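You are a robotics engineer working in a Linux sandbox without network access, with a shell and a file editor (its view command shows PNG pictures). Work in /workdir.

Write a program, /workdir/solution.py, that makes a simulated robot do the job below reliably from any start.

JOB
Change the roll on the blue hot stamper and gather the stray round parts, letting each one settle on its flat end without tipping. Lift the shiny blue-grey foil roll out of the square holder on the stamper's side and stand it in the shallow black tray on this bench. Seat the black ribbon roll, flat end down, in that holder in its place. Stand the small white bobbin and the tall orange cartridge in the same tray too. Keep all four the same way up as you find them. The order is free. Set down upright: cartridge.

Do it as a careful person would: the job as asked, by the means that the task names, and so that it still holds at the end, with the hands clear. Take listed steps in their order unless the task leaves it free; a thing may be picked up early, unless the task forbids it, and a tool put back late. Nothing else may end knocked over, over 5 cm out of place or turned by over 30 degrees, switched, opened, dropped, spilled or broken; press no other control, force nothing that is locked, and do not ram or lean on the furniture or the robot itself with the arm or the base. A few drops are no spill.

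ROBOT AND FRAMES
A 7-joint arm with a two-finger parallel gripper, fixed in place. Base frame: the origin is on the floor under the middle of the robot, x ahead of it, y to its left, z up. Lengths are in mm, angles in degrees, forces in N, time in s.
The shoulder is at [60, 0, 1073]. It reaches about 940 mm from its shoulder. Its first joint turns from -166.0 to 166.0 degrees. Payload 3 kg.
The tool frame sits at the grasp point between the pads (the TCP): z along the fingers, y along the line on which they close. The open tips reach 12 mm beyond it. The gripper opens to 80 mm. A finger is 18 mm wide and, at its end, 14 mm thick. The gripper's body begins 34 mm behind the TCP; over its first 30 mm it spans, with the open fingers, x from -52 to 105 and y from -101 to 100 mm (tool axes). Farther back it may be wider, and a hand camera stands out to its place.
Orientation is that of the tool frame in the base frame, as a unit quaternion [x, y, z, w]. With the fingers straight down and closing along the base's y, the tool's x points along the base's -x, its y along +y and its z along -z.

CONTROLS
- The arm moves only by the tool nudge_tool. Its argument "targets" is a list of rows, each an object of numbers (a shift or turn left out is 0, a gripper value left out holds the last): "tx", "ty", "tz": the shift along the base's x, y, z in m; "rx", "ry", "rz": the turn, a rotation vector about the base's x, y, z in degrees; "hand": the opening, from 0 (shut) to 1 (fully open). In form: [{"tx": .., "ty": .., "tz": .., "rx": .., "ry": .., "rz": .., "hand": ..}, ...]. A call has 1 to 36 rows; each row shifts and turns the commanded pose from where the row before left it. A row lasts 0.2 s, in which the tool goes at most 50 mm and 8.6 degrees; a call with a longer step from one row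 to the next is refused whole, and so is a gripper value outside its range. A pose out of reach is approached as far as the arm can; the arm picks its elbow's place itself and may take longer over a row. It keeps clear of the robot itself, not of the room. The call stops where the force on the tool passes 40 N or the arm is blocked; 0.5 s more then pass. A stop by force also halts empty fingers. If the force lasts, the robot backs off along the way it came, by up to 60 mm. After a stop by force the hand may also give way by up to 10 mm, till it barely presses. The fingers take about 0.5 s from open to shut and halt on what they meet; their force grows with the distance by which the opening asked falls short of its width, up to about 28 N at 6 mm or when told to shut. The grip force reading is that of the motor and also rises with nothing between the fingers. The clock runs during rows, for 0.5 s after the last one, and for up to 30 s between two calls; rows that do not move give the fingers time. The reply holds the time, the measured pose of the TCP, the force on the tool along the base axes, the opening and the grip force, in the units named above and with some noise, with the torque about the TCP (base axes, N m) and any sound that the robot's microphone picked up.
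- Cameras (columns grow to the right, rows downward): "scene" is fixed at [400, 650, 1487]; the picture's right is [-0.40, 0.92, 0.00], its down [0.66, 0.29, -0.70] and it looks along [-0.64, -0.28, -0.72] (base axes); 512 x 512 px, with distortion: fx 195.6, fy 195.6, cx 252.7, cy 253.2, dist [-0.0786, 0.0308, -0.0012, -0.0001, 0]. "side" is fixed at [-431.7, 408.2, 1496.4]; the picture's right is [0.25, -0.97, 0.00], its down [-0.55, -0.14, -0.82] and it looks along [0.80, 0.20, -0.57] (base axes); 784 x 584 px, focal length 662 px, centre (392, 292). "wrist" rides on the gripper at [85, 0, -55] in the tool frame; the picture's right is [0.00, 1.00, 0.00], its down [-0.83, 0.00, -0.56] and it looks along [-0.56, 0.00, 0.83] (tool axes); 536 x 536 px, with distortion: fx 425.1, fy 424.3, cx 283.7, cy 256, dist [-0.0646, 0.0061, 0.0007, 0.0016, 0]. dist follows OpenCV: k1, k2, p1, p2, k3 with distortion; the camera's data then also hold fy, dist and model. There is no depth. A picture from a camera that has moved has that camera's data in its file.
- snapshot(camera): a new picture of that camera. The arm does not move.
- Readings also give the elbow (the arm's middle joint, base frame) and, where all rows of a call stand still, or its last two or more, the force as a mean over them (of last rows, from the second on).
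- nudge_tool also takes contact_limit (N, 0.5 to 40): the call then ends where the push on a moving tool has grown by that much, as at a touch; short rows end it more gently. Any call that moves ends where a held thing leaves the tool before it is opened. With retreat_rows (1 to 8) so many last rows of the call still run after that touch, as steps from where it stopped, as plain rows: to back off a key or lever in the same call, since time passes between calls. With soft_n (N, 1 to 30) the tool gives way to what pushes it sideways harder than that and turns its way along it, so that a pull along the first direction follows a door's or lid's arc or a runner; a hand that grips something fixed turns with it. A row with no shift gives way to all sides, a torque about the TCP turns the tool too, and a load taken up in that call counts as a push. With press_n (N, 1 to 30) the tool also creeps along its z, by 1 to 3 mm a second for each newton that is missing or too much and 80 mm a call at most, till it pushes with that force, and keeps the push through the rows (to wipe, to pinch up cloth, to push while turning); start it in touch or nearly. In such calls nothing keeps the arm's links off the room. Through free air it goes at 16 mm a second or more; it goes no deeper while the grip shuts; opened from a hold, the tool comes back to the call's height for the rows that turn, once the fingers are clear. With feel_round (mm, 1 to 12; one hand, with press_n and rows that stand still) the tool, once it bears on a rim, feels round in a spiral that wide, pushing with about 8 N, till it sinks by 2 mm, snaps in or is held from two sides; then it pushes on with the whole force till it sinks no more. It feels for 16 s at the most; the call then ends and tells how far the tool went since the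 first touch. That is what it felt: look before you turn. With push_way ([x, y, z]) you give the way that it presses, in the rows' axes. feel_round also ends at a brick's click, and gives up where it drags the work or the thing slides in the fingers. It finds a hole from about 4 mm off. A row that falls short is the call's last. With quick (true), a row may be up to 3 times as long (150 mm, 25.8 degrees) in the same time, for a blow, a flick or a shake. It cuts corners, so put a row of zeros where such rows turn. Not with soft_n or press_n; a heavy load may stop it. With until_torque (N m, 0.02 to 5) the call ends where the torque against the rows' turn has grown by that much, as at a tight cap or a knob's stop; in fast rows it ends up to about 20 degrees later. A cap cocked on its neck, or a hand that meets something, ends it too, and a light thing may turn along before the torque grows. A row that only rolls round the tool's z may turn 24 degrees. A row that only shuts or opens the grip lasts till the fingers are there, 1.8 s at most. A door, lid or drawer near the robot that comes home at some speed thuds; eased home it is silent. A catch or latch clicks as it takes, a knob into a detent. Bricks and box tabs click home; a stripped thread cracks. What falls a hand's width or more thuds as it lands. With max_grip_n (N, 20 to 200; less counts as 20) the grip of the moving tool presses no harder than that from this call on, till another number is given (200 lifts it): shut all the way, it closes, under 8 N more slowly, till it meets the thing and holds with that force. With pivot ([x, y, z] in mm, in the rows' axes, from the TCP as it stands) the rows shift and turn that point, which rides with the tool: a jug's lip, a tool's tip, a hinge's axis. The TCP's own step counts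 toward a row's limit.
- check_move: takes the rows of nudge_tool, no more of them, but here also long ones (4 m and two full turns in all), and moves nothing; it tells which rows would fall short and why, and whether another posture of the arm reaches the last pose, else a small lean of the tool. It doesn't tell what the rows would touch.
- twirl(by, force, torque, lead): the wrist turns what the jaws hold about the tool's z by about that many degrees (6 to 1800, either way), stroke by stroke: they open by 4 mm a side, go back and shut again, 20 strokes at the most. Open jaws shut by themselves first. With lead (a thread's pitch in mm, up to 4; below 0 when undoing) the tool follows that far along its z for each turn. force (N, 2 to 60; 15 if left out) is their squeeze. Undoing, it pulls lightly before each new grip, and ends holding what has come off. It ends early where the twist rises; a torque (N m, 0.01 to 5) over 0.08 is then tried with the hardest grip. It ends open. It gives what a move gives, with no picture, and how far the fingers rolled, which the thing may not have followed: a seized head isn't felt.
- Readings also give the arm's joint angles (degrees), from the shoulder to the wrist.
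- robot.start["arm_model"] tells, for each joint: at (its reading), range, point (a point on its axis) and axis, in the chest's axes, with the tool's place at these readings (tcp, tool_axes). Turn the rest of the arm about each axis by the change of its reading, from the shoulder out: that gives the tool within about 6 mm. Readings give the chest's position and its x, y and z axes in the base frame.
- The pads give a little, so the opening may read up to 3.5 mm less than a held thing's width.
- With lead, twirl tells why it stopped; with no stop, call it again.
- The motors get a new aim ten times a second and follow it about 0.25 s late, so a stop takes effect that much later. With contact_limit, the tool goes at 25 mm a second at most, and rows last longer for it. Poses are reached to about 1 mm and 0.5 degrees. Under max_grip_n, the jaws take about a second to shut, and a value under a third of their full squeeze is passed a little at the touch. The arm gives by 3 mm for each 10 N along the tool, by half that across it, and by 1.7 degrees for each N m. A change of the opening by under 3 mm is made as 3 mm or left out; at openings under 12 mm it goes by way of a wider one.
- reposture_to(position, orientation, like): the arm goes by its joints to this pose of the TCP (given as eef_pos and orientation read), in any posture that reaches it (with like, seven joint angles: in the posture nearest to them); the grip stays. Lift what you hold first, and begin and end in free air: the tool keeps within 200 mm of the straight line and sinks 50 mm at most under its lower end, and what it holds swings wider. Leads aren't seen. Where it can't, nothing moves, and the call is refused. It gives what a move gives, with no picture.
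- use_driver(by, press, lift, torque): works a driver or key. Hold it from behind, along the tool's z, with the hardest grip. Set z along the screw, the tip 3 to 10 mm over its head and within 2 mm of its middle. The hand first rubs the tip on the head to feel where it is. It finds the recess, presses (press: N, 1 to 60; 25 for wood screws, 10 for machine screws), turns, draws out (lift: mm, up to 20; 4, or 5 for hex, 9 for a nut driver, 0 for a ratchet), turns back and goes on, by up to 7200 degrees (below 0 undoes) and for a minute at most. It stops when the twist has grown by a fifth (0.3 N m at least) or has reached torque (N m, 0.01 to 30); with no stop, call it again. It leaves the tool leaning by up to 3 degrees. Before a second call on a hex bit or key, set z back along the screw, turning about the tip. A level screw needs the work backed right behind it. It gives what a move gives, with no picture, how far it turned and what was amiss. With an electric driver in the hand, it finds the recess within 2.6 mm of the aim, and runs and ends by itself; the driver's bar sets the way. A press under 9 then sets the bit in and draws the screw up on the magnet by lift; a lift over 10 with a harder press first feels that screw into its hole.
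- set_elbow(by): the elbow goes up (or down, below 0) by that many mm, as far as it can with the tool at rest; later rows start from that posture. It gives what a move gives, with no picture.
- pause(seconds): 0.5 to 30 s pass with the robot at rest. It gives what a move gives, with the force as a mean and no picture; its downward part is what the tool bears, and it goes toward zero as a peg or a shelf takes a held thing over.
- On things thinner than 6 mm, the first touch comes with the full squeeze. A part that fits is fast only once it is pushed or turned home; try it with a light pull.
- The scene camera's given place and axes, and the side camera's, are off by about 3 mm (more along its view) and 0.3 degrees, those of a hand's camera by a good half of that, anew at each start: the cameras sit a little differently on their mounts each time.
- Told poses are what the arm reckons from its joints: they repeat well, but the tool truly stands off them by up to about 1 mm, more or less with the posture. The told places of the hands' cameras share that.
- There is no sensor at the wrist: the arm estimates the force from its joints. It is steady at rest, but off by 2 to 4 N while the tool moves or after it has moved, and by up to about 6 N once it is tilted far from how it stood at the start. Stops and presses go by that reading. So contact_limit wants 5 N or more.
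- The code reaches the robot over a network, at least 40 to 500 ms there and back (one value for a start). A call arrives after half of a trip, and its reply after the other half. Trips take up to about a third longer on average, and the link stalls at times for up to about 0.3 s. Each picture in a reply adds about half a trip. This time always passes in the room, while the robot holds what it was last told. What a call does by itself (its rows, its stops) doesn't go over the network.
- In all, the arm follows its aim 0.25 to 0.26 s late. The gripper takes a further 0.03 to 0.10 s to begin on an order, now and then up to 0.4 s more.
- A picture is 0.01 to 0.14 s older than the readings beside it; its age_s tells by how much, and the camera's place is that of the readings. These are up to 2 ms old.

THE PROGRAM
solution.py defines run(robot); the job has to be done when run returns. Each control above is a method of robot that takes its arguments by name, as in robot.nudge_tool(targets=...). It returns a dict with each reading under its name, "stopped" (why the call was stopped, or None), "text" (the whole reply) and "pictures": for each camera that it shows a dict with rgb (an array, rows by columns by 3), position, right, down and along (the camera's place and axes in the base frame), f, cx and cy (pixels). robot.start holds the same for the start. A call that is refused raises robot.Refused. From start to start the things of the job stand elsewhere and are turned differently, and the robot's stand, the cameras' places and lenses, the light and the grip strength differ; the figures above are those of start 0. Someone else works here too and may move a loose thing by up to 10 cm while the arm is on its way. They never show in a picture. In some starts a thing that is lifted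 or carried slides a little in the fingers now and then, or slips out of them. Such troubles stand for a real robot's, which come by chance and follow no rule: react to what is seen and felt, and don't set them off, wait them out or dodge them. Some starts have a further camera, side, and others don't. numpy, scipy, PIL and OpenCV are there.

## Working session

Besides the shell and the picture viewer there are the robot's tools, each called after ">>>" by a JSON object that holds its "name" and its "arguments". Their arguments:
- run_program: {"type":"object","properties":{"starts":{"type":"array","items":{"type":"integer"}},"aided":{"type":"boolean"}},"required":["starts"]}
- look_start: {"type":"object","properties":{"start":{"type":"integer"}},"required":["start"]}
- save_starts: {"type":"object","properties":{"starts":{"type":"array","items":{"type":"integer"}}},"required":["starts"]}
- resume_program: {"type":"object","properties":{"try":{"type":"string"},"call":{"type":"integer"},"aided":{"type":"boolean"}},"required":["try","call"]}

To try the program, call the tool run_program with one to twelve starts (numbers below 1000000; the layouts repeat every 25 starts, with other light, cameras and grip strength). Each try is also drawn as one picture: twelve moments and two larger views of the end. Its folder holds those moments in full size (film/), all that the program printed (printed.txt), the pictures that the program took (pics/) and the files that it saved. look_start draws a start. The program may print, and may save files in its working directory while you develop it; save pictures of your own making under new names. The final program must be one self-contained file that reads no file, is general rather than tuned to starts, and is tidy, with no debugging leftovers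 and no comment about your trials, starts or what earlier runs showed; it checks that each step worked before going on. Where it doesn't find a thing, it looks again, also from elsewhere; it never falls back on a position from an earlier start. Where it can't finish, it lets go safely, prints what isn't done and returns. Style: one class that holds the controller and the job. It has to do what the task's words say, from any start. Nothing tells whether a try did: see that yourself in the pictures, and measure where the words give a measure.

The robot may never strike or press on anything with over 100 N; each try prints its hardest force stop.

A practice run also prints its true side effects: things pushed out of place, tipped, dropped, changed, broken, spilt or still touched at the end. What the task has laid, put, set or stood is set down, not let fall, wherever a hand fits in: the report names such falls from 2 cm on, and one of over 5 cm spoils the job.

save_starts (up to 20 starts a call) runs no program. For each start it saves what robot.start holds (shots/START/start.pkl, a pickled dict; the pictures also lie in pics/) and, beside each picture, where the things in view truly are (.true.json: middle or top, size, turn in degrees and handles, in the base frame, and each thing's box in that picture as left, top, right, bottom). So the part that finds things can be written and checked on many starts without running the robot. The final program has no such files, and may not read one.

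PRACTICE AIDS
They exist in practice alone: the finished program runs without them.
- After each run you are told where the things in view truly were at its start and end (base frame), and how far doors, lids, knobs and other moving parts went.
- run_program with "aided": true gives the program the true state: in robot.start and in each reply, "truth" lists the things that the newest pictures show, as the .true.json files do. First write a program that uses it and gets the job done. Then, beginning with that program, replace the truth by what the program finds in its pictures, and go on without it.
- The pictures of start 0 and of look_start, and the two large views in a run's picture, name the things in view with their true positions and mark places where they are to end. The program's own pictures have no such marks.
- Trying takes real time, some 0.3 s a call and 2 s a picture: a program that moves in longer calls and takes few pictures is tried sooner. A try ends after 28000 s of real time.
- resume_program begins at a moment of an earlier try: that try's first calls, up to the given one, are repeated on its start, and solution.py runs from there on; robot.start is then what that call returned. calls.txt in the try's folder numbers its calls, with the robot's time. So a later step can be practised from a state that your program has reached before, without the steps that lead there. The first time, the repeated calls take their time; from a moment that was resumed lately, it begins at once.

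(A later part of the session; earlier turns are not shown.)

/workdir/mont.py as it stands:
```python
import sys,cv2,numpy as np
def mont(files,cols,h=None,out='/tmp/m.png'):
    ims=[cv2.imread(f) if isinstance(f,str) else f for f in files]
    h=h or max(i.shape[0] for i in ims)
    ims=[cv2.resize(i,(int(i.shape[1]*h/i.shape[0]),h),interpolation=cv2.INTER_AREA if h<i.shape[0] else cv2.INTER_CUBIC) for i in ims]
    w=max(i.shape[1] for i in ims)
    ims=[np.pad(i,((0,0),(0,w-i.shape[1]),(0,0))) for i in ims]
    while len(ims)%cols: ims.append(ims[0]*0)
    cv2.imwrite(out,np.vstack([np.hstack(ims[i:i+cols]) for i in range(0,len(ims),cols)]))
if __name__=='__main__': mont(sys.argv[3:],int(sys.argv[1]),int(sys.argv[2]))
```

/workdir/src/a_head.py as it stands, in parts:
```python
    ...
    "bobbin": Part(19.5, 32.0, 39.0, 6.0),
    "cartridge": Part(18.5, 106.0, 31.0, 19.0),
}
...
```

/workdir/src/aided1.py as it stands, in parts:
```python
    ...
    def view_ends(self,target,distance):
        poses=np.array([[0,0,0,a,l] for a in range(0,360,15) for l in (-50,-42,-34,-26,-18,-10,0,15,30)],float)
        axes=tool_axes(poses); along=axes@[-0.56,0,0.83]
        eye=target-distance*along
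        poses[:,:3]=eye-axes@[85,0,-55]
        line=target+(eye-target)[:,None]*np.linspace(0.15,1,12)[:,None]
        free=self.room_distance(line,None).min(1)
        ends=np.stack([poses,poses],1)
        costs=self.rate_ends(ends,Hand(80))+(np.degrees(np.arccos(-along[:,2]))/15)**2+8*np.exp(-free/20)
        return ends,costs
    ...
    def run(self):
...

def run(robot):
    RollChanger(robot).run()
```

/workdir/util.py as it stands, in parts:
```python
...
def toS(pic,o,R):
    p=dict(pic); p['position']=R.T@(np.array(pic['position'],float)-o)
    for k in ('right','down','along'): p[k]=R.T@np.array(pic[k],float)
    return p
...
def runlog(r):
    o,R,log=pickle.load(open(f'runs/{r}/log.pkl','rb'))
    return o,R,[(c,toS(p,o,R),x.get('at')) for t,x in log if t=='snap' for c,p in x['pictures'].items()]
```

View /workdir/runs/005_start0/film.png

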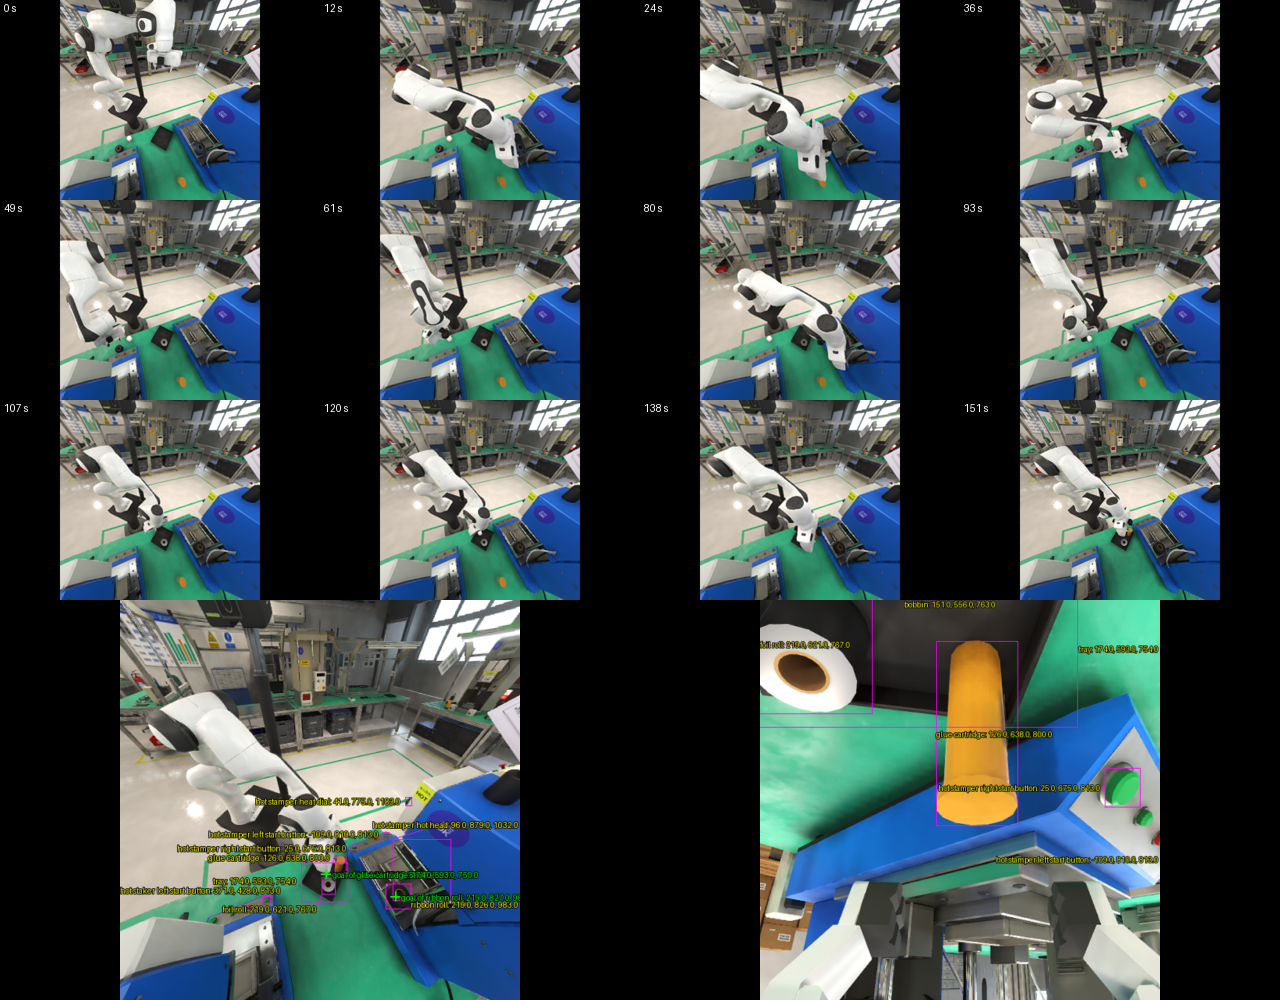

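```bash
cd /workdir; head -42 runs/005_start0/printed.txt | cut -c1-150; ls runs/005_start0/pics | head -30 | tr '\n' ' '
```

```text
solution.py:666: RuntimeWarning: invalid value encountered in arccos
  costs=self.rate_ends(ends,Hand(80))+(np.degrees(np.arccos(-along[:,2]))/15)**2+8*np.exp(-free/20)
no view overview
no view front
no view holder
foil roll tray 1.0
12.2 pre [  44.8  -25.9 1056.   -30.2   40.2] F[-1.5, -2.2, -0.7] w80.0 g0.0 None
16.4 at [ -0.3  -0.6 994.4 -30.2  40.1] F[-1.6, -1.4, 1.3] w80.0 g0.1 None
18.1 shut [ -0.1  -0.5 994.4 -29.6  39.7] F[-1.2, -1.5, 1.2] w55.2 g28.1 None
19.9 lift [   0.9    0.2 1014.7  -30.    40. ] F[-1.2, -1.7, -0.6] w55.2 g28.1 None
   in hand [ -0.2   0.5 -11.7] {'yaw': -45.0, 'tilt': 0, 'foot_top_z': [983.0, 1024.0]}
30.1 hover [ 145.  -147.9  808.8   -0.3   40.2] F[-0.7, -0.1, -0.9] w55.2 g28.2 None
   in hand [ -0.1   0.1 -11.8] {'yaw': -16.0, 'tilt': 1, 'foot_top_z': [777.0, 818.0]}
32.2 near [ 145.2 -146.6  781.4    0.2   39.6] F[-1.3, -1.0, -1.1] w55.2 g28.2 None
34.7 down [ 145.4 -146.5  778.7    0.2   40.1] F[-1.7, -1.0, 1.3] w55.2 g28.3 stopped in row 9: the force on the tool changed by as much as was asked;
35.7 paused [ 145.2 -146.5  778.7    0.2   40.1] F[-1.6, -1.2, 0.8] w55.2 g28.0 None
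   in hand [  0.4   0.8 -11.7] {'yaw': -15.0, 'tilt': 0, 'foot_top_z': [747.0, 787.0]}
36.7 open [ 145.3 -146.6  778.7   -0.4   40.1] F[-1.4, -0.9, 0.0] w68.2 g0.1 None
38.5 away [ 186.6 -147.1  843.6    0.2   40.1] F[-0.5, -1.0, -1.1] w68.2 g0.0 None
    foil roll [ 145.7 -145.7  767. ] [ 145.1 -147.2  778.5   -0.    40. ]
ribbon roll holder 1.0
49.5 pre [ 515.7 -271.7  843.5  -80.    30. ] F[-1.9, -1.1, 0.1] w76.3 g0.0 None
53.5 at [ 508.1 -232.6  774.9  -80.    30. ] F[-0.6, -0.9, 0.0] w76.3 g0.1 None
55.1 shut [ 508.  -232.8  775.1  -80.    30. ] F[-0.7, -0.9, -0.1] w53.0 g28.0 None
56.8 lift [ 508.5 -231.9  794.4  -80.    30. ] F[-0.9, -1.1, -2.3] w53.0 g27.9 None
   in hand [ -0.8  -0.1 -11.4] {'yaw': -157.0, 'tilt': 0, 'foot_top_z': [763.0, 803.0]}
74.6 hover [  -0.     0.1 1024.5  -35.    29.9] F[-1.5, -2.7, 0.5] w53.0 g28.0 None
   in hand [  0.   -0.1 -12.5] {'yaw': -113.0, 'tilt': 0, 'foot_top_z': [992.0, 1032.0]}
76.8 near [  0.5  -0.1 999.2 -35.   29.9] F[-0.7, -0.7, -0.6] w53.0 g27.8 None
79.6 down [  0.5  -0.4 995.1 -35.1  30.2] F[-0.7, -1.4, 0.1] w53.0 g27.8 stopped in row 11: the force on the tool changed by as much as was asked; the
80.7 paused [  0.4  -0.4 995.1 -35.1  30.2] F[-0.9, -1.4, -0.2] w53.0 g28.1 None
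   in hand [  0.3  -0.3 -12.1] {'yaw': -113.0, 'tilt': 0, 'foot_top_z': [963.0, 1003.0]}
81.9 open [  0.5  -0.4 995.1 -35.   30.1] F[-0.8, -1.2, -0.4] w66.0 g0.1 None
83.7 away [  26.4  -18.5 1065.6  -35.1   30.2] F[-0.9, -0.9, 0.8] w66.0 g0.0 None
    ribbon roll [  0.7  -0.7 983. ] [  0.    0.  994.5 -35.   30. ]
bobbin tray 1.0
93.0 pre [ 420.2 -282.9  849.3  -89.9   -5. ] F[-0.3, -0.4, 0.7] w61.1 g0.1 None
97.2 at [ 419.6 -290.2  769.1  -89.9   -5.2] F[-0.5, -1.0, 0.1] w61.1 g0.1 None
98.8 shut [ 419.6 -290.2  769.2  -89.9   -5.2] F[-0.5, -1.0, 0.0] w38.8 g28.5 None
100.4 lift [ 420.7 -289.8  789.7  -89.8   -4.9] F[-0.7, -1.5, -0.5] w38.8 g28.2 None
   in hand [  0.    0.6 -10.7] {'yaw': -164.0, 'tilt': 0, 'foot_top_z': [763.0, 796.0]}
108.6 hover [ 144.  -240.3  803.3  -80.1   -5.1] F[0.8, -0.3, 1.1] w38.8 g27.9 None
000_scene.json 000_scene.png 000_side.json 000_side.png 000_wrist.json 000_wrist.png 001_scene.json 001_scene.png 005_wrist.json 005_wrist.png 007_wrist.json 007_wrist.png 011_wrist.json 011_wrist.png 016_wrist.json 016_wrist.png 021_wrist.json 021_wrist.png 024_wrist.json 024_wrist.png 031_wrist.json 031_wrist.png 033_wrist.json 033_wrist.png 037_wrist.json 037_wrist.png 045_wrist.json 045_wrist.png 050_wrist.json 050_wrist.png 
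```

```bash
cd /workdir; sed -i 's/along=axes@\[-0.56,0,0.83\]/along=axes@[-0.559,0,0.829]/; s/np.arccos(-along\[:,2\])/np.arccos(np.clip(-along[:,2],-1,1))/' src/aided1.py
sed -i 's/"cartridge": Part(18.5, 106.0, 31.0, 19.0)/"cartridge": Part(18.5, 106.0, 37.0, 19.0)/' src/a_head.py
python3 - <<'E'
s=open('/workdir/src/aided1.py').read()
s=s.replace("def run(robot):\n","def run(robot):\n    import sys; sys.stdout=open('dbg.txt','w',buffering=1)\n")
open('/workdir/src/aided1.py','w').write(s)
E
cat src/a_head.py src/b_plan.py src/c_move.py src/aided1.py > solution.py; python3 -c "import solution"
```

```text
(no output)
```

>>> {"name": "run_program", "arguments": {"starts": [1,2,3,4,6,7,20,24], "aided": true}}

```text
start 1: the program ran to its end; ended at 192 s after 93 calls; force stops 0; side effects: none; picture: runs/006_start1/film.png
truly, at the start (base frame, mm): foil roll middle [255.0, 721.0, 983.0], turned -45.0 degrees; tray middle [251.0, 456.0, 754.0], turned -42.0 degrees; ribbon roll middle [298.0, 256.0, 763.0], turned 98.0 degrees; hot stamper foil holder top [255.0, 721.0, 963.0], turned -45.0 degrees; bobbin middle [356.0, 390.0, 759.0], turned 39.0 degrees; glue cartridge middle [341.0, 624.0, 796.0], turned -107.0 degrees; hot stamper hot head middle [131.0, 773.0, 1032.0], slid to -0.0 (shut 0.0, open 76.0); hot stamper right start button middle [60.0, 569.0, 813.0], slid to -0.0 (shut 0.0, open 5.0)
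truly, at the end (base frame, mm): foil roll middle [255.0, 507.0, 767.0], turned -65.0 degrees; tray middle [251.0, 456.0, 754.0], turned -42.0 degrees; ribbon roll middle [255.0, 720.0, 983.0], turned 111.0 degrees; hot stamper foil holder top [255.0, 721.0, 963.0], turned -45.0 degrees; bobbin middle [268.0, 415.0, 763.0], turned 40.0 degrees; glue cartridge middle [315.0, 465.0, 800.0], turned -138.0 degrees; hot staker power switch middle [504.0, 342.0, 1183.0], turned to 0.0 degrees (shut 0.0, open 90.0); hot stamper hot head middle [131.0, 773.0, 1032.0], slid to -0.0 (shut 0.0, open 76.0); hot staker hot head middle [613.0, 391.0, 1034.0], slid to -0.0 (shut 0.0, open 74.0); hot stamper right start button middle [60.0, 569.0, 813.0], slid to -0.0 (shut 0.0, open 5.0); set up instruction sleeve middle [475.0, 892.0, 1327.0], turned to 0.0 degrees (shut -20.0, open 50.0); hot staker left start button middle [407.0, 322.0, 813.0], slid to -0.0 (shut 0.0, open 5.0)
truly, parts that move: hot stamper hot head slides from 0 (shut) to 76 (open) mm: -0 at the start, -0 to -0 on the way, -0 at the end; hot stamper right start button slides from 0 (shut) to 5 (open) mm: -0 at the start, -0 to -0 on the way, -0 at the end; hot staker power switch turns from 0 (shut) to 90 (open) degrees: 0 at the start, 0 to 0 on the way, 0 at the end; hot staker hot head slides from 0 (shut) to 74 (open) mm: -0 at the start, -0 to -0 on the way, -0 at the end; hot staker left start button slides from 0 (shut) to 5 (open) mm: -0 at the start, -0 to -0 on the way, -0 at the end; set up instruction sleeve turns from -20 (shut) to 50 (open) degrees: 0 at the start, 0 to 0 on the way, 0 at the end; hot staker right start button slides from 0 (shut) to 5 (open) mm: -0 at the start, -0 to -0 on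 the way, -0 at the end

start 2: the program ran to its end; ended at 165 s after 88 calls; force stops 0; side effects: none; picture: runs/006_start2/film.png
truly, at the start (base frame, mm): foil roll middle [325.0, 721.0, 983.0], turned -45.0 degrees; tray middle [223.0, 475.0, 754.0], turned 147.0 degrees; ribbon roll middle [448.0, 518.0, 763.0], turned -120.0 degrees; hot stamper foil holder top [325.0, 721.0, 963.0], turned -45.0 degrees; bobbin middle [380.0, 624.0, 759.0], turned -50.0 degrees; glue cartridge middle [526.0, 465.0, 796.0], turned -4.0 degrees; hot staker power switch middle [575.0, 342.0, 1183.0], turned to 0.0 degrees (shut 0.0, open 90.0); hot staker heat dial middle [628.0, 287.0, 1183.0], turned to -0.0 degrees (shut 0.0, open 240.0); hot staker hot head middle [683.0, 391.0, 1034.0], slid to -0.0 (shut 0.0, open 74.0); hot staker left start button middle [477.0, 322.0, 813.0], slid to -0.0 (shut 0.0, open 5.0)
truly, at the end (base frame, mm): foil roll middle [272.0, 494.0, 767.0], turned -65.0 degrees; tray middle [223.0, 475.0, 754.0], turned 147.0 degrees; ribbon roll middle [326.0, 722.0, 983.0], turned -45.0 degrees; hot stamper foil holder top [325.0, 721.0, 963.0], turned -45.0 degrees; bobbin middle [181.0, 480.0, 763.0], turned -11.0 degrees; glue cartridge middle [229.0, 412.0, 800.0], turned -4.0 degrees; hot stamper heat dial middle [147.0, 669.0, 1183.0], turned to 0.0 degrees (shut 0.0, open 240.0); hot staker power switch middle [575.0, 342.0, 1183.0], turned to 0.0 degrees (shut 0.0, open 90.0); hot stamper hot head middle [202.0, 773.0, 1032.0], slid to -0.0 (shut 0.0, open 76.0); hot stamper power switch middle [94.0, 724.0, 1183.0], turned to 0.0 degrees (shut 0.0, open 90.0); hot staker heat dial middle [628.0,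 287.0, 1183.0], turned to -0.0 degrees (shut 0.0, open 240.0); hot staker hot head middle [683.0, 391.0, 1034.0], slid to -0.0 (shut 0.0, open 74.0); hot stamper right start button middle [131.0, 569.0, 813.0], slid to -0.0 (shut 0.0, open 5.0); hot staker left start button middle [477.0, 322.0, 813.0], slid to -0.0 (shut 0.0, open 5.0); set up instruction sleeve middle [546.0, 892.0, 1327.0], turned to 0.0 degrees (shut -20.0, open 50.0)
truly, parts that move: hot staker power switch turns from 0 (shut) to 90 (open) degrees: 0 at the start, 0 to 0 on the way, 0 at the end; hot staker heat dial turns from 0 (shut) to 240 (open) degrees: -0 at the start, -0 to -0 on the way, -0 at the end; hot staker hot head slides from 0 (shut) to 74 (open) mm: -0 at the start, -0 to -0 on the way, -0 at the end; hot staker left start button slides from 0 (shut) to 5 (open) mm: -0 at the start, -0 to -0 on the way, -0 at the end; hot stamper heat dial turns from 0 (shut) to 240 (open) degrees: 0 at the start, 0 to 0 on the way, 0 at the end; hot stamper hot head slides from 0 (shut) to 76 (open) mm: -0 at the start, -0 to -0 on the way, -0 at the end; hot stamper power switch turns from 0 (shut) to 90 (open) degrees: 0 at the start, 0 to 0 on the way, 0 at the end; hot stamper right start button slides from 0 (shut) to 5 (open) mm: -0 at the start, -0 to -0 on the way, -0 at the end

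start 3: the program ran to its end; ended at 96 s after 45 calls; force stops 0; side effects: none; picture: runs/006_start3/film.png
truly, at the start (base frame, mm): foil roll middle [790.0, 480.0, 983.0], turned -90.0 degrees; tray middle [570.0, 323.0, 754.0], turned 168.0 degrees; ribbon roll middle [528.0, 76.0, 763.0], turned -121.0 degrees; hot stamper foil holder top [790.0, 480.0, 963.0], turned -90.0 degrees; bobbin middle [643.0, 182.0, 759.0], turned 22.0 degrees; glue cartridge middle [853.0, 421.0, 796.0], turned -59.0 degrees; hot staker heat dial middle [697.0, -41.0, 1183.0], turned to -0.0 degrees (shut 0.0, open 240.0); hot staker power switch middle [698.0, 35.0, 1183.0], turned to 0.0 degrees (shut 0.0, open 90.0)
truly, at the end (base frame, mm): foil roll middle [608.0, 358.0, 767.0], turned -19.0 degrees; tray middle [570.0, 323.0, 754.0], turned 168.0 degrees; ribbon roll middle [499.0, 190.0, 763.0], turned -110.0 degrees; hot stamper foil holder top [790.0, 480.0, 963.0], turned -90.0 degrees; bobbin middle [643.0, 182.0, 759.0], turned 22.0 degrees; glue cartridge middle [853.0, 421.0, 796.0], turned -59.0 degrees; hot stamper heat dial middle [627.0, 569.0, 1183.0], turned to 0.0 degrees (shut 0.0, open 240.0); hot staker power switch middle [698.0, 35.0, 1183.0], turned to 0.0 degrees (shut 0.0, open 90.0); hot stamper hot head middle [739.0, 604.0, 1032.0], slid to -0.0 (shut 0.0, open 76.0); hot stamper power switch middle [628.0, 645.0, 1183.0], turned to 0.0 degrees (shut 0.0, open 90.0); hot staker heat dial middle [697.0, -41.0, 1183.0], turned to -0.0 degrees (shut 0.0, open 240.0); hot staker hot head middle [810.0, -7.0, 1034.0], slid to -0.0 (shut 0.0, open 74.0); hot stamper right start button middle [545.0, 510.0, 813.0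], slid to -0.0 (shut 0.0, open 5.0); hot staker left start button middle [615.0, 90.0, 813.0], slid to -0.0 (shut 0.0, open 5.0); set up instruction sleeve middle [1066.0, 445.0, 1327.0], turned to 0.0 degrees (shut -20.0, open 50.0)
truly, parts that move: hot staker heat dial turns from 0 (shut) to 240 (open) degrees: -0 at the start, -0 to -0 on the way, -0 at the end; hot staker power switch turns from 0 (shut) to 90 (open) degrees: 0 at the start, 0 to 0 on the way, 0 at the end; hot staker right start button slides from 0 (shut) to 5 (open) mm: -0 at the start, -0 to -0 on the way, -0 at the end; hot staker hot head slides from 0 (shut) to 74 (open) mm: -0 at the start, -0 to -0 on the way, -0 at the end; hot staker left start button slides from 0 (shut) to 5 (open) mm: -0 at the start, -0 to -0 on the way, -0 at the end; hot stamper heat dial turns from 0 (shut) to 240 (open) degrees: 0 at the start, 0 to 0 on the way, 0 at the end; hot stamper hot head slides from 0 (shut) to 76 (open) mm: -0 at the start, -0 to -0 on the way, -0 at the end; hot stamper power switch turns from 0 (shut) to 90 (open) degrees: 0 at the start, 0 to 0 on the way, 0 at the end

start 4: the program ran to its end; ended at 192 s after 87 calls; force stops 0; side effects: none; picture: runs/006_start4/film.png
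truly, at the start (base frame, mm): foil roll middle [690.0, 180.0, 983.0], turned -90.0 degrees; tray middle [652.0, 54.0, 754.0], turned -132.0 degrees; ribbon roll middle [520.0, -138.0, 763.0], turned 27.0 degrees; hot stamper foil holder top [690.0, 180.0, 963.0], turned -90.0 degrees; bobbin middle [419.0, -254.0, 759.0], turned -105.0 degrees; glue cartridge middle [669.0, -134.0, 796.0], turned 86.0 degrees; hot stamper heat dial middle [527.0, 269.0, 1183.0], turned to 0.0 degrees (shut 0.0, open 240.0); hot stamper power switch middle [528.0, 345.0, 1183.0], turned to 0.0 degrees (shut 0.0, open 90.0); hot stamper hot head middle [639.0, 304.0, 1032.0], slid to -0.0 (shut 0.0, open 76.0); hot stamper right start button middle [445.0, 210.0, 813.0], slid to -0.0 (shut 0.0, open 5.0)
truly, at the end (base frame, mm): foil roll middle [643.0, 105.0, 767.0], turned -60.0 degrees; tray middle [652.0, 54.0, 754.0], turned -132.0 degrees; ribbon roll middle [691.0, 181.0, 983.0], turned -168.0 degrees; hot stamper foil holder top [690.0, 180.0, 963.0], turned -90.0 degrees; bobbin middle [641.0, 12.0, 763.0], turned -44.0 degrees; glue cartridge middle [717.0, 49.0, 800.0], turned -53.0 degrees; hot staker power switch middle [598.0, -265.0, 1183.0], turned to 0.0 degrees (shut 0.0, open 90.0); hot stamper heat dial middle [527.0, 269.0, 1183.0], turned to 0.0 degrees (shut 0.0, open 240.0); hot staker heat dial middle [597.0, -341.0, 1183.0], turned to -0.0 degrees (shut 0.0, open 240.0); hot staker hot head middle [710.0, -307.0, 1034.0], slid to -0.0 (shut 0.0, open 74.0); hot stamper hot head middle [639.0, 304.0, 1032.0], slid to -0.0 (shut 0.0, open 76.0); hot stamper power switch middle [528.0, 345.0, 1183.0], turned to 0.0 degrees (shut 0.0, open 90.0); set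 up instruction sleeve middle [966.0, 145.0, 1327.0], turned to 0.0 degrees (shut -20.0, open 50.0); hot staker left start button middle [515.0, -210.0, 813.0], slid to -0.0 (shut 0.0, open 5.0); daily check instruction sleeve middle [966.0, -255.0, 1327.0], turned to 0.0 degrees (shut -2.0, open 50.0)
truly, parts that move: hot stamper heat dial turns from 0 (shut) to 240 (open) degrees: 0 at the start, 0 to 0 on the way, 0 at the end; hot stamper power switch turns from 0 (shut) to 90 (open) degrees: 0 at the start, 0 to 0 on the way, 0 at the end; hot stamper hot head slides from 0 (shut) to 76 (open) mm: -0 at the start, -0 to -0 on the way, -0 at the end; hot stamper right start button slides from 0 (shut) to 5 (open) mm: -0 at the start, -0 to -0 on the way, -0 at the end; hot staker power switch turns from 0 (shut) to 90 (open) degrees: 0 at the start, 0 to 0 on the way, 0 at the end; hot staker heat dial turns from 0 (shut) to 240 (open) degrees: -0 at the start, -0 to -0 on the way, -0 at the end; hot staker hot head slides from 0 (shut) to 74 (open) mm: -0 at the start, -0 to -0 on the way, -0 at the end; hot staker left start button slides from 0 (shut) to 5 (open) mm: -0 at the start, -0 to -0 on the way, -0 at the end

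start 6: the program ran to its end; ended at 195 s after 86 calls; force stops 0; side effects: none; picture: runs/006_start6/film.png
truly, at the start (base frame, mm): foil roll middle [431.0, 615.0, 983.0], turned -45.0 degrees; tray middle [352.0, 361.0, 754.0], turned 147.0 degrees; ribbon roll middle [445.0, 177.0, 763.0], turned -56.0 degrees; hot stamper foil holder top [431.0, 615.0, 963.0], turned -45.0 degrees; bobbin middle [597.0, 499.0, 759.0], turned -150.0 degrees; glue cartridge middle [719.0, 436.0, 796.0], turned -43.0 degrees; hot staker power switch middle [681.0, 236.0, 1183.0], turned to 0.0 degrees (shut 0.0, open 90.0); hot staker heat dial middle [734.0, 181.0, 1183.0], turned to -0.0 degrees (shut 0.0, open 240.0)
truly, at the end (base frame, mm): foil roll middle [304.0, 344.0, 767.0], turned 35.0 degrees; tray middle [352.0, 361.0, 754.0], turned 147.0 degrees; ribbon roll middle [431.0, 616.0, 983.0], turned -40.0 degrees; hot stamper foil holder top [431.0, 615.0, 963.0], turned -45.0 degrees; bobbin middle [398.0, 356.0, 763.0], turned -150.0 degrees; glue cartridge middle [345.0, 425.0, 800.0], turned 96.0 degrees; hot staker power switch middle [681.0, 236.0, 1183.0], turned to 0.0 degrees (shut 0.0, open 90.0); hot stamper hot head middle [308.0, 666.0, 1032.0], slid to -0.0 (shut 0.0, open 76.0); hot staker heat dial middle [734.0, 181.0, 1183.0], turned to -0.0 degrees (shut 0.0, open 240.0); hot staker hot head middle [789.0, 285.0, 1034.0], slid to -0.0 (shut 0.0, open 74.0); hot stamper right start button middle [237.0, 463.0, 813.0], slid to -0.0 (shut 0.0, open 5.0); set up instruction sleeve middle [652.0, 786.0, 1327.0], turned to 0.0 degrees (shut -20.0, open 50.0); hot staker left start button middle [583.0, 216.0, 813.0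], slid to -0.0 (shut 0.0, open 5.0)
truly, parts that move: hot staker power switch turns from 0 (shut) to 90 (open) degrees: 0 at the start, 0 to 0 on the way, 0 at the end; hot staker heat dial turns from 0 (shut) to 240 (open) degrees: -0 at the start, -0 to -0 on the way, -0 at the end; hot stamper heat dial turns from 0 (shut) to 240 (open) degrees: 0 at the start, 0 to 0 on the way, 0 at the end; hot staker hot head slides from 0 (shut) to 74 (open) mm: -0 at the start, -0 to -0 on the way, -0 at the end; hot stamper hot head slides from 0 (shut) to 76 (open) mm: -0 at the start, -0 to -0 on the way, -0 at the end; hot stamper power switch turns from 0 (shut) to 90 (open) degrees: 0 at the start, 0 to 0 on the way, 0 at the end; hot staker left start button slides from 0 (shut) to 5 (open) mm: -0 at the start, -0 to -0 on the way, -0 at the end; set up instruction sleeve turns from -20 (shut) to 50 (open) degrees: 0 at the start, 0 to 0 on the way, 0 at the end

start 7: the program ran to its end; ended at 190 s after 94 calls; force stops 0; side effects: none; picture: runs/006_start7/film.png
truly, at the start (base frame, mm): foil roll middle [651.0, -254.0, 983.0], turned -135.0 degrees; tray middle [340.0, -255.0, 754.0], turned -119.0 degrees; ribbon roll middle [103.0, -389.0, 763.0], turned 33.0 degrees; hot stamper foil holder top [651.0, -254.0, 963.0], turned -135.0 degrees; bobbin middle [553.0, -418.0, 759.0], turned 16.0 degrees; glue cartridge middle [509.0, -350.0, 796.0], turned -85.0 degrees; hot stamper heat dial middle [598.0, -76.0, 1183.0], turned to 0.0 degrees (shut 0.0, open 240.0); hot stamper power switch middle [653.0, -23.0, 1183.0], turned to 0.0 degrees (shut 0.0, open 90.0); hot stamper hot head middle [702.0, -131.0, 1032.0],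 slid to -0.0 (shut 0.0, open 76.0); hot stamping instruction sleeve middle [817.0, -17.0, 1438.0], turned to 0.0 degrees (shut -12.0, open 50.0); hot stamper right start button middle [499.0, -60.0, 813.0], slid to -0.0 (shut 0.0, open 5.0); hot stamper left start button middle [633.0, 75.0, 813.0], slid to -0.0 (shut 0.0, open 5.0)
truly, at the end (base frame, mm): foil roll middle [320.0, -209.0, 767.0], turned -55.0 degrees; tray middle [340.0, -255.0, 754.0], turned -119.0 degrees; ribbon roll middle [652.0, -253.0, 983.0], turned 49.0 degrees; hot stamper foil holder top [651.0, -254.0, 963.0], turned -135.0 degrees; bobbin middle [304.0, -279.0, 763.0], turned -8.0 degrees; glue cartridge middle [404.0, -244.0, 800.0], turned -85.0 degrees; hot staker power switch middle [271.0, -504.0, 1183.0], turned to 0.0 degrees (shut 0.0, open 90.0); hot staker heat dial middle [217.0, -557.0, 1183.0], turned to -0.0 degrees (shut 0.0, open 240.0); hot stamper heat dial middle [598.0, -76.0, 1183.0], turned to 0.0 degrees (shut 0.0, open 240.0); hot staker hot head middle [320.0, -612.0, 1034.0], slid to -0.0 (shut 0.0, open 74.0); hot stamper hot head middle [702.0, -131.0, 1032.0], slid to -0.0 (shut 0.0, open 76.0); hot staker left start button middle [251.0, -406.0, 813.0], slid to -0.0 (shut 0.0, open 5.0)
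truly, parts that move: hot stamper heat dial turns from 0 (shut) to 240 (open) degrees: 0 at the start, 0 to 0 on the way, 0 at the end; hot stamper power switch turns from 0 (shut) to 90 (open) degrees: 0 at the start, 0 to 0 on the way, 0 at the end; hot stamper hot head slides from 0 (shut) to 76 (open) mm: -0 at the start, -0 to -0 on the way, -0 at the end; hot stamping instruction sleeve turns from -12 (shut) to 50 (open) degrees: 0 at the start, 0 to 0 on the way, 0 at the end; hot stamper right start button slides from 0 (shut) to 5 (open) mm: -0 at the start, -0 to -0 on the way, -0 at the end; hot stamper left start button slides from 0 (shut) to 5 (open) mm: -0 at the start, -0 to -0 on the way, -0 at the end; hot staker power switch turns from 0 (shut) to 90 (open) degrees: 0 at the start, 0 to 0 on the way, 0 at the end; hot staker left start button slides from 0 (shut) to 5 (open) mm: -0 at the start, -0 to -0 on the way, -0 at the end

start 20: the program ran to its end; ended at 203 s after 91 calls; force stops 0; side effects: none; picture: runs/006_start20/film.png
truly, at the start (base frame, mm): foil roll middle [790.0, 280.0, 983.0], turned -90.0 degrees; tray middle [683.0, 84.0, 754.0], turned -89.0 degrees; ribbon roll middle [533.0, -235.0, 763.0], turned 149.0 degrees; hot stamper foil holder top [790.0, 280.0, 963.0], turned -90.0 degrees; bobbin middle [727.0, -59.0, 759.0], turned 62.0 degrees; glue cartridge middle [931.0, 73.0, 796.0], turned -83.0 degrees; hot stamper heat dial middle [627.0, 369.0, 1183.0], turned to 0.0 degrees (shut 0.0, open 240.0); hot stamper power switch middle [628.0, 445.0, 1183.0], turned to 0.0 degrees (shut 0.0, open 90.0); hot stamper hot head middle [739.0, 404.0, 1032.0], slid to -0.0 (shut 0.0, open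 76.0); hot stamper right start button middle [545.0, 310.0, 813.0], slid to -0.0 (shut 0.0, open 5.0); hot stamper left start button middle [545.0, 500.0, 813.0], slid to -0.0 (shut 0.0, open 5.0)
truly, at the end (base frame, mm): foil roll middle [725.0, 115.0, 767.0], turned -100.0 degrees; tray middle [683.0, 84.0, 754.0], turned -89.0 degrees; ribbon roll middle [791.0, 280.0, 983.0], turned -164.0 degrees; hot stamper foil holder top [790.0, 280.0, 963.0], turned -90.0 degrees; bobbin middle [664.0, 43.0, 763.0], turned 62.0 degrees; glue cartridge middle [733.0, 45.0, 800.0], turned -73.0 degrees; hot stamper heat dial middle [627.0, 369.0, 1183.0], turned to 0.0 degrees (shut 0.0, open 240.0); hot staker power switch middle [698.0, -165.0, 1183.0], turned to 0.0 degrees (shut 0.0, open 90.0); hot stamper hot head middle [739.0, 404.0, 1032.0], slid to -0.0 (shut 0.0, open 76.0); hot stamper power switch middle [628.0, 445.0, 1183.0], turned to 0.0 degrees (shut 0.0, open 90.0); hot staker heat dial middle [697.0, -241.0, 1183.0], turned to -0.0 degrees (shut 0.0, open 240.0); hot staker hot head middle [810.0, -207.0, 1034.0], slid to -0.0 (shut 0.0, open 74.0); hot staker left start button middle [615.0, -110.0, 813.0], slid to -0.0 (shut 0.0, open 5.0); hot stamper right start button middle [545.0, 310.0, 813.0], slid to -0.0 (shut 0.0, open 5.0)
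truly, parts that move: hot stamper heat dial turns from 0 (shut) to 240 (open) degrees: 0 at the start, 0 to 0 on the way, 0 at the end; hot stamper power switch turns from 0 (shut) to 90 (open) degrees: 0 at the start, 0 to 0 on the way, 0 at the end; hot stamper hot head slides from 0 (shut) to 76 (open) mm: -0 at the start, -0 to -0 on the way, -0 at the end; hot stamper right start button slides from 0 (shut) to 5 (open) mm: -0 at the start, -0 to -0 on the way, -0 at the end; hot stamper left start button slides from 0 (shut) to 5 (open) mm: -0 at the start, -0 to -0 on the way, -0 at the end; hot staker power switch turns from 0 (shut) to 90 (open) degrees: 0 at the start, 0 to 0 on the way, 0 at the end; hot staker heat dial turns from 0 (shut) to 240 (open) degrees: -0 at the start, -0 to -0 on the way, -0 at the end; hot staker hot head slides from 0 (shut) to 74 (open) mm: -0 at the start, -0 to -0 on the way, -0 at the end

start 24: the program ran to its end; ended at 198 s after 106 calls; force stops 0; side effects: none; picture: runs/006_start24/film.png
truly, at the start (base frame, mm): foil roll middle [590.0, 580.0, 983.0], turned -90.0 degrees; tray middle [345.0, 461.0, 754.0], turned 71.0 degrees; ribbon roll middle [344.0, 19.0, 763.0], turned -92.0 degrees; hot stamper foil holder top [590.0, 580.0, 963.0], turned -90.0 degrees; bobbin middle [551.0, 433.0, 759.0], turned -90.0 degrees; glue cartridge middle [669.0, 450.0, 796.0], turned -99.0 degrees; hot staker heat dial middle [497.0, 59.0, 1183.0], turned to -0.0 degrees (shut 0.0, open 240.0); hot staker power switch middle [498.0, 135.0, 1183.0], turned to 0.0 degrees (shut 0.0, open 90.0); hot staker hot head middle [610.0, 93.0, 1034.0], slid to -0.0 (shut 0.0, open 74.0); hot staker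 right start button middle [415.0, 0.0, 813.0], slid to -0.0 (shut 0.0, open 5.0); hot staker left start button middle [415.0, 190.0, 813.0], slid to -0.0 (shut 0.0, open 5.0)
truly, at the end (base frame, mm): foil roll middle [295.0, 446.0, 767.0], turned -50.0 degrees; tray middle [344.0, 461.0, 754.0], turned 71.0 degrees; ribbon roll middle [590.0, 581.0, 983.0], turned -62.0 degrees; hot stamper foil holder top [590.0, 580.0, 963.0], turned -90.0 degrees; bobbin middle [375.0, 493.0, 763.0], turned -80.0 degrees; glue cartridge middle [377.0, 406.0, 800.0], turned -99.0 degrees; hot staker power switch middle [498.0, 135.0, 1183.0], turned to 0.0 degrees (shut 0.0, open 90.0); hot stamper heat dial middle [427.0, 669.0, 1183.0], turned to 0.0 degrees (shut 0.0, open 240.0); hot staker heat dial middle [497.0, 59.0, 1183.0], turned to -0.0 degrees (shut 0.0, open 240.0); hot staker hot head middle [610.0, 93.0, 1034.0], slid to -0.0 (shut 0.0, open 74.0); hot stamper hot head middle [539.0, 704.0, 1032.0], slid to -0.0 (shut 0.0, open 76.0); hot stamper power switch middle [428.0, 745.0, 1183.0], turned to 0.0 degrees (shut 0.0, open 90.0); hot staker left start button middle [415.0, 190.0, 813.0], slid to -0.0 (shut 0.0, open 5.0); set up instruction sleeve middle [866.0, 545.0, 1327.0], turned to 0.0 degrees (shut -20.0, open 50.0); hot stamper right start button middle [345.0, 610.0, 813.0], slid to -0.0 (shut 0.0, open 5.0)
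truly, parts that move: hot staker heat dial turns from 0 (shut) to 240 (open) degrees: -0 at the start, -0 to -0 on the way, -0 at the end; hot staker power switch turns from 0 (shut) to 90 (open) degrees: 0 at the start, 0 to 0 on the way, 0 at the end; hot staker hot head slides from 0 (shut) to 74 (open) mm: -0 at the start, -0 to -0 on the way, -0 at the end; hot staker right start button slides from 0 (shut) to 5 (open) mm: -0 at the start, -0 to -0 on the way, -0 at the end; hot staker left start button slides from 0 (shut) to 5 (open) mm: -0 at the start, -0 to -0 on the way, -0 at the end; hot stamper heat dial turns from 0 (shut) to 240 (open) degrees: 0 at the start, 0 to 0 on the way, 0 at the end; hot stamper power switch turns from 0 (shut) to 90 (open) degrees: 0 at the start, 0 to 0 on the way, 0 at the end; hot stamper hot head slides from 0 (shut) to 76 (open) mm: -0 at the start, -0 to -0 on the way, -0 at the end
```

```bash
cd /workdir; grep -H -E "SETBACK|TRAY|no view|bench|0\.[36]$" runs/006*/dbg.txt | cut -c1-150; tail -8 runs/006_start3/dbg.txt | cut -c1-220; grep -h -E "in hand" runs/006*/dbg.txt | awk '{print}' | sed -E "s/'yaw': [-0-9.]+, //; s/, 'foot.*//" | python3 -c "
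import sys,re
for l in sys.stdin:
    v=[float(x) for x in re.findall(r'-?\d+\.?\d*',l)]
    if v[3]>1 or max(abs(v[0]),abs(v[1]))>1.5 or min(abs(v[2]+z) for z in (11.5,10,34))>1.6: print(v)
"
```

```text
runs/006_start1/dbg.txt:SETBACK moved late [51.61879503 30.40559159  0.        ]
runs/006_start20/dbg.txt:SETBACK moved [62. 15.  0.]
runs/006_start24/dbg.txt:ribbon roll bench 0.6
runs/006_start3/dbg.txt:SETBACK the ribbon roll slipped out of the fingers
runs/006_start7/dbg.txt:SETBACK moved late [-90.50966799  -9.89949494   0.        ]
runs/006_start7/dbg.txt:bobbin tray 0.6
77.0 pre [ 429.6 -306.5  835.8  -60.1   40. ] F[0.4, -0.2, 2.5] w76.2 g0.1 None
80.9 at [ 404.5 -260.9  774.7  -60.1   40. ] F[-0.1, -1.0, 1.4] w76.2 g0.1 None
82.4 shut [ 404.6 -260.8  775.   -59.7   40.1] F[-0.7, -1.0, 1.3] w53.3 g38.9 None
84.0 lift [ 404.2 -262.1  794.4  -60.1   40. ] F[-0.3, -1.5, -0.4] w53.3 g38.8 None
   in hand [ -0.2  -0.9 -11.4] {'yaw': -121.0, 'tilt': 0, 'foot_top_z': [762.0, 803.0]}
SETBACK the ribbon roll slipped out of the fingers
86.9 setback [ 326.9 -310.5  846.9  -53.2   39.8] F[1.0, -0.4, 0.0] w0.0 g26.6 stopped in row 10: the held thing left the tool; the commanded pose is now the measured one
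95.4 end [ 151.9 -118.5 1169.7   44.9  -33.9] F[0.9, -0.2, 1.3] w0.0 g27.3 None
[1.6, 0.3, -10.9, 0.0]
[1.0, 2.0, -10.8, 0.0]
[1.0, 1.7, -11.2, 0.0]
[-1.6, 0.1, -34.4, 0.0]
[-1.8, 0.0, -36.2, 0.0]
[-0.2, -0.8, -35.7, 0.0]
[-1.6, 0.3, -11.0, 0.0]
```

```bash
cd /workdir; cat > logs.py <<'E'
from util import *
from mont import mont
NM={'foil roll':'foil roll','ribbon roll':'ribbon roll','bobbin':'bobbin','glue cartridge':'cartridge','tray':'tray'}
def load(r):
    o,R,log=pickle.load(open(f'runs/{r}/log.pkl','rb')); yaw=np.degrees(np.arctan2(R[1,0],R[0,0])); out=[]
    for tag,cam,p,tr,rd,held in log:
        T={NM[t['name']]:dict(t,c=R.T@(np.array(t['centre'])-o),yaw=t['yaw']-yaw) for t in tr or [] if t['name'] in NM}
        out.append(dict(run=r,tag=tag,cam=cam,raw=p,p=toS(p,o,R),T=T,rd=rd,held=held,o=o,R=R))
    return out
def runs(pat='006*'): return sorted(os.path.basename(os.path.dirname(f)) for f in glob.glob(f'runs/{pat}/log.pkl'))
def show(es,cols,h):
    ims=[]
    for e in es:
        im=np.ascontiguousarray(e['p']['rgb'][...,::-1]); cv2.putText(im,e['run'][4:]+' '+e['tag'],(4,20),0,.7,(0,255,255),2); ims.append(im)
    mont(ims,cols,h)
E
python3 - <<'E'
from logs import *
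es=[e for r in runs()[:4] for e in load(r) if e['tag'] in('overview','front','holder') and e['cam']=='wrist']
show(es[0::3]+es[1::3]+es[2::3],4,400)
E
```

```text
(no output)
```

View /tmp/m.png

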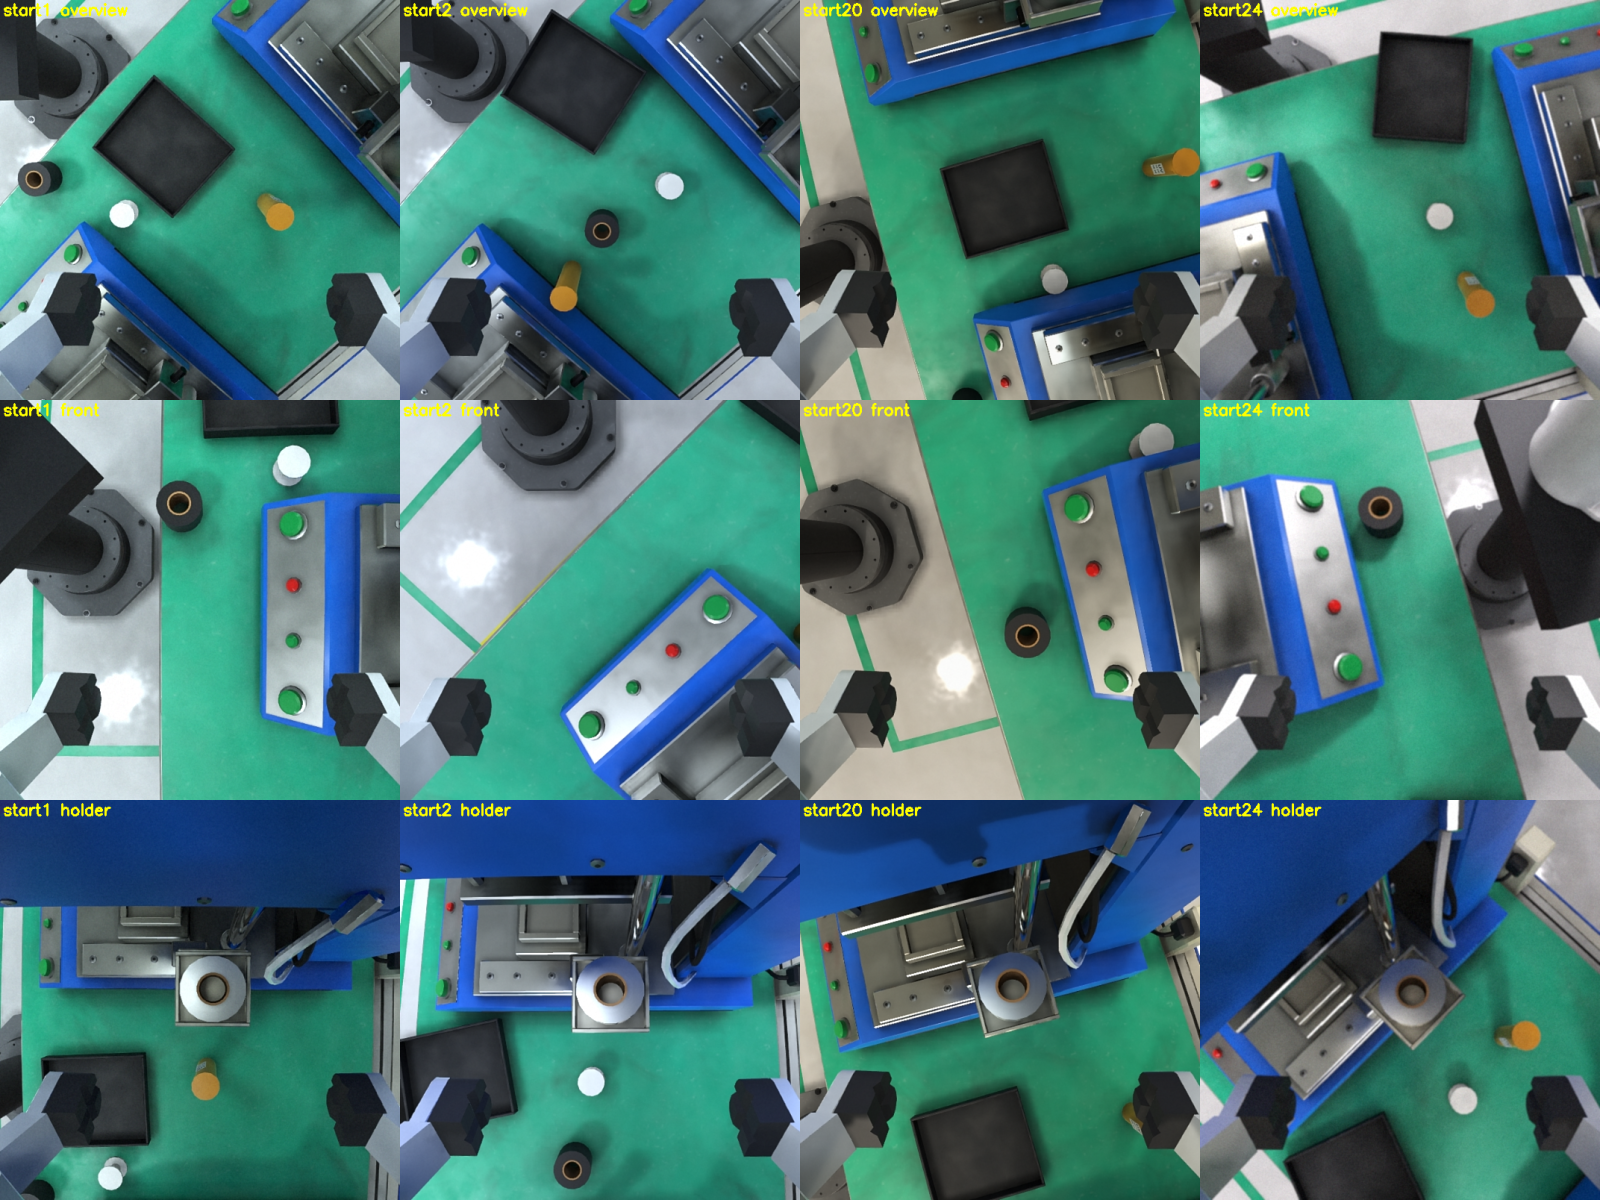

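```bash
cd /workdir; python3 - <<'E'
from logs import *
es=[e for e in load('006_start2') if e['tag'].split()[0] in('pre','at','lift','hover','down','away')]
show(es,6,300)
E
```

```text
(no output)
```

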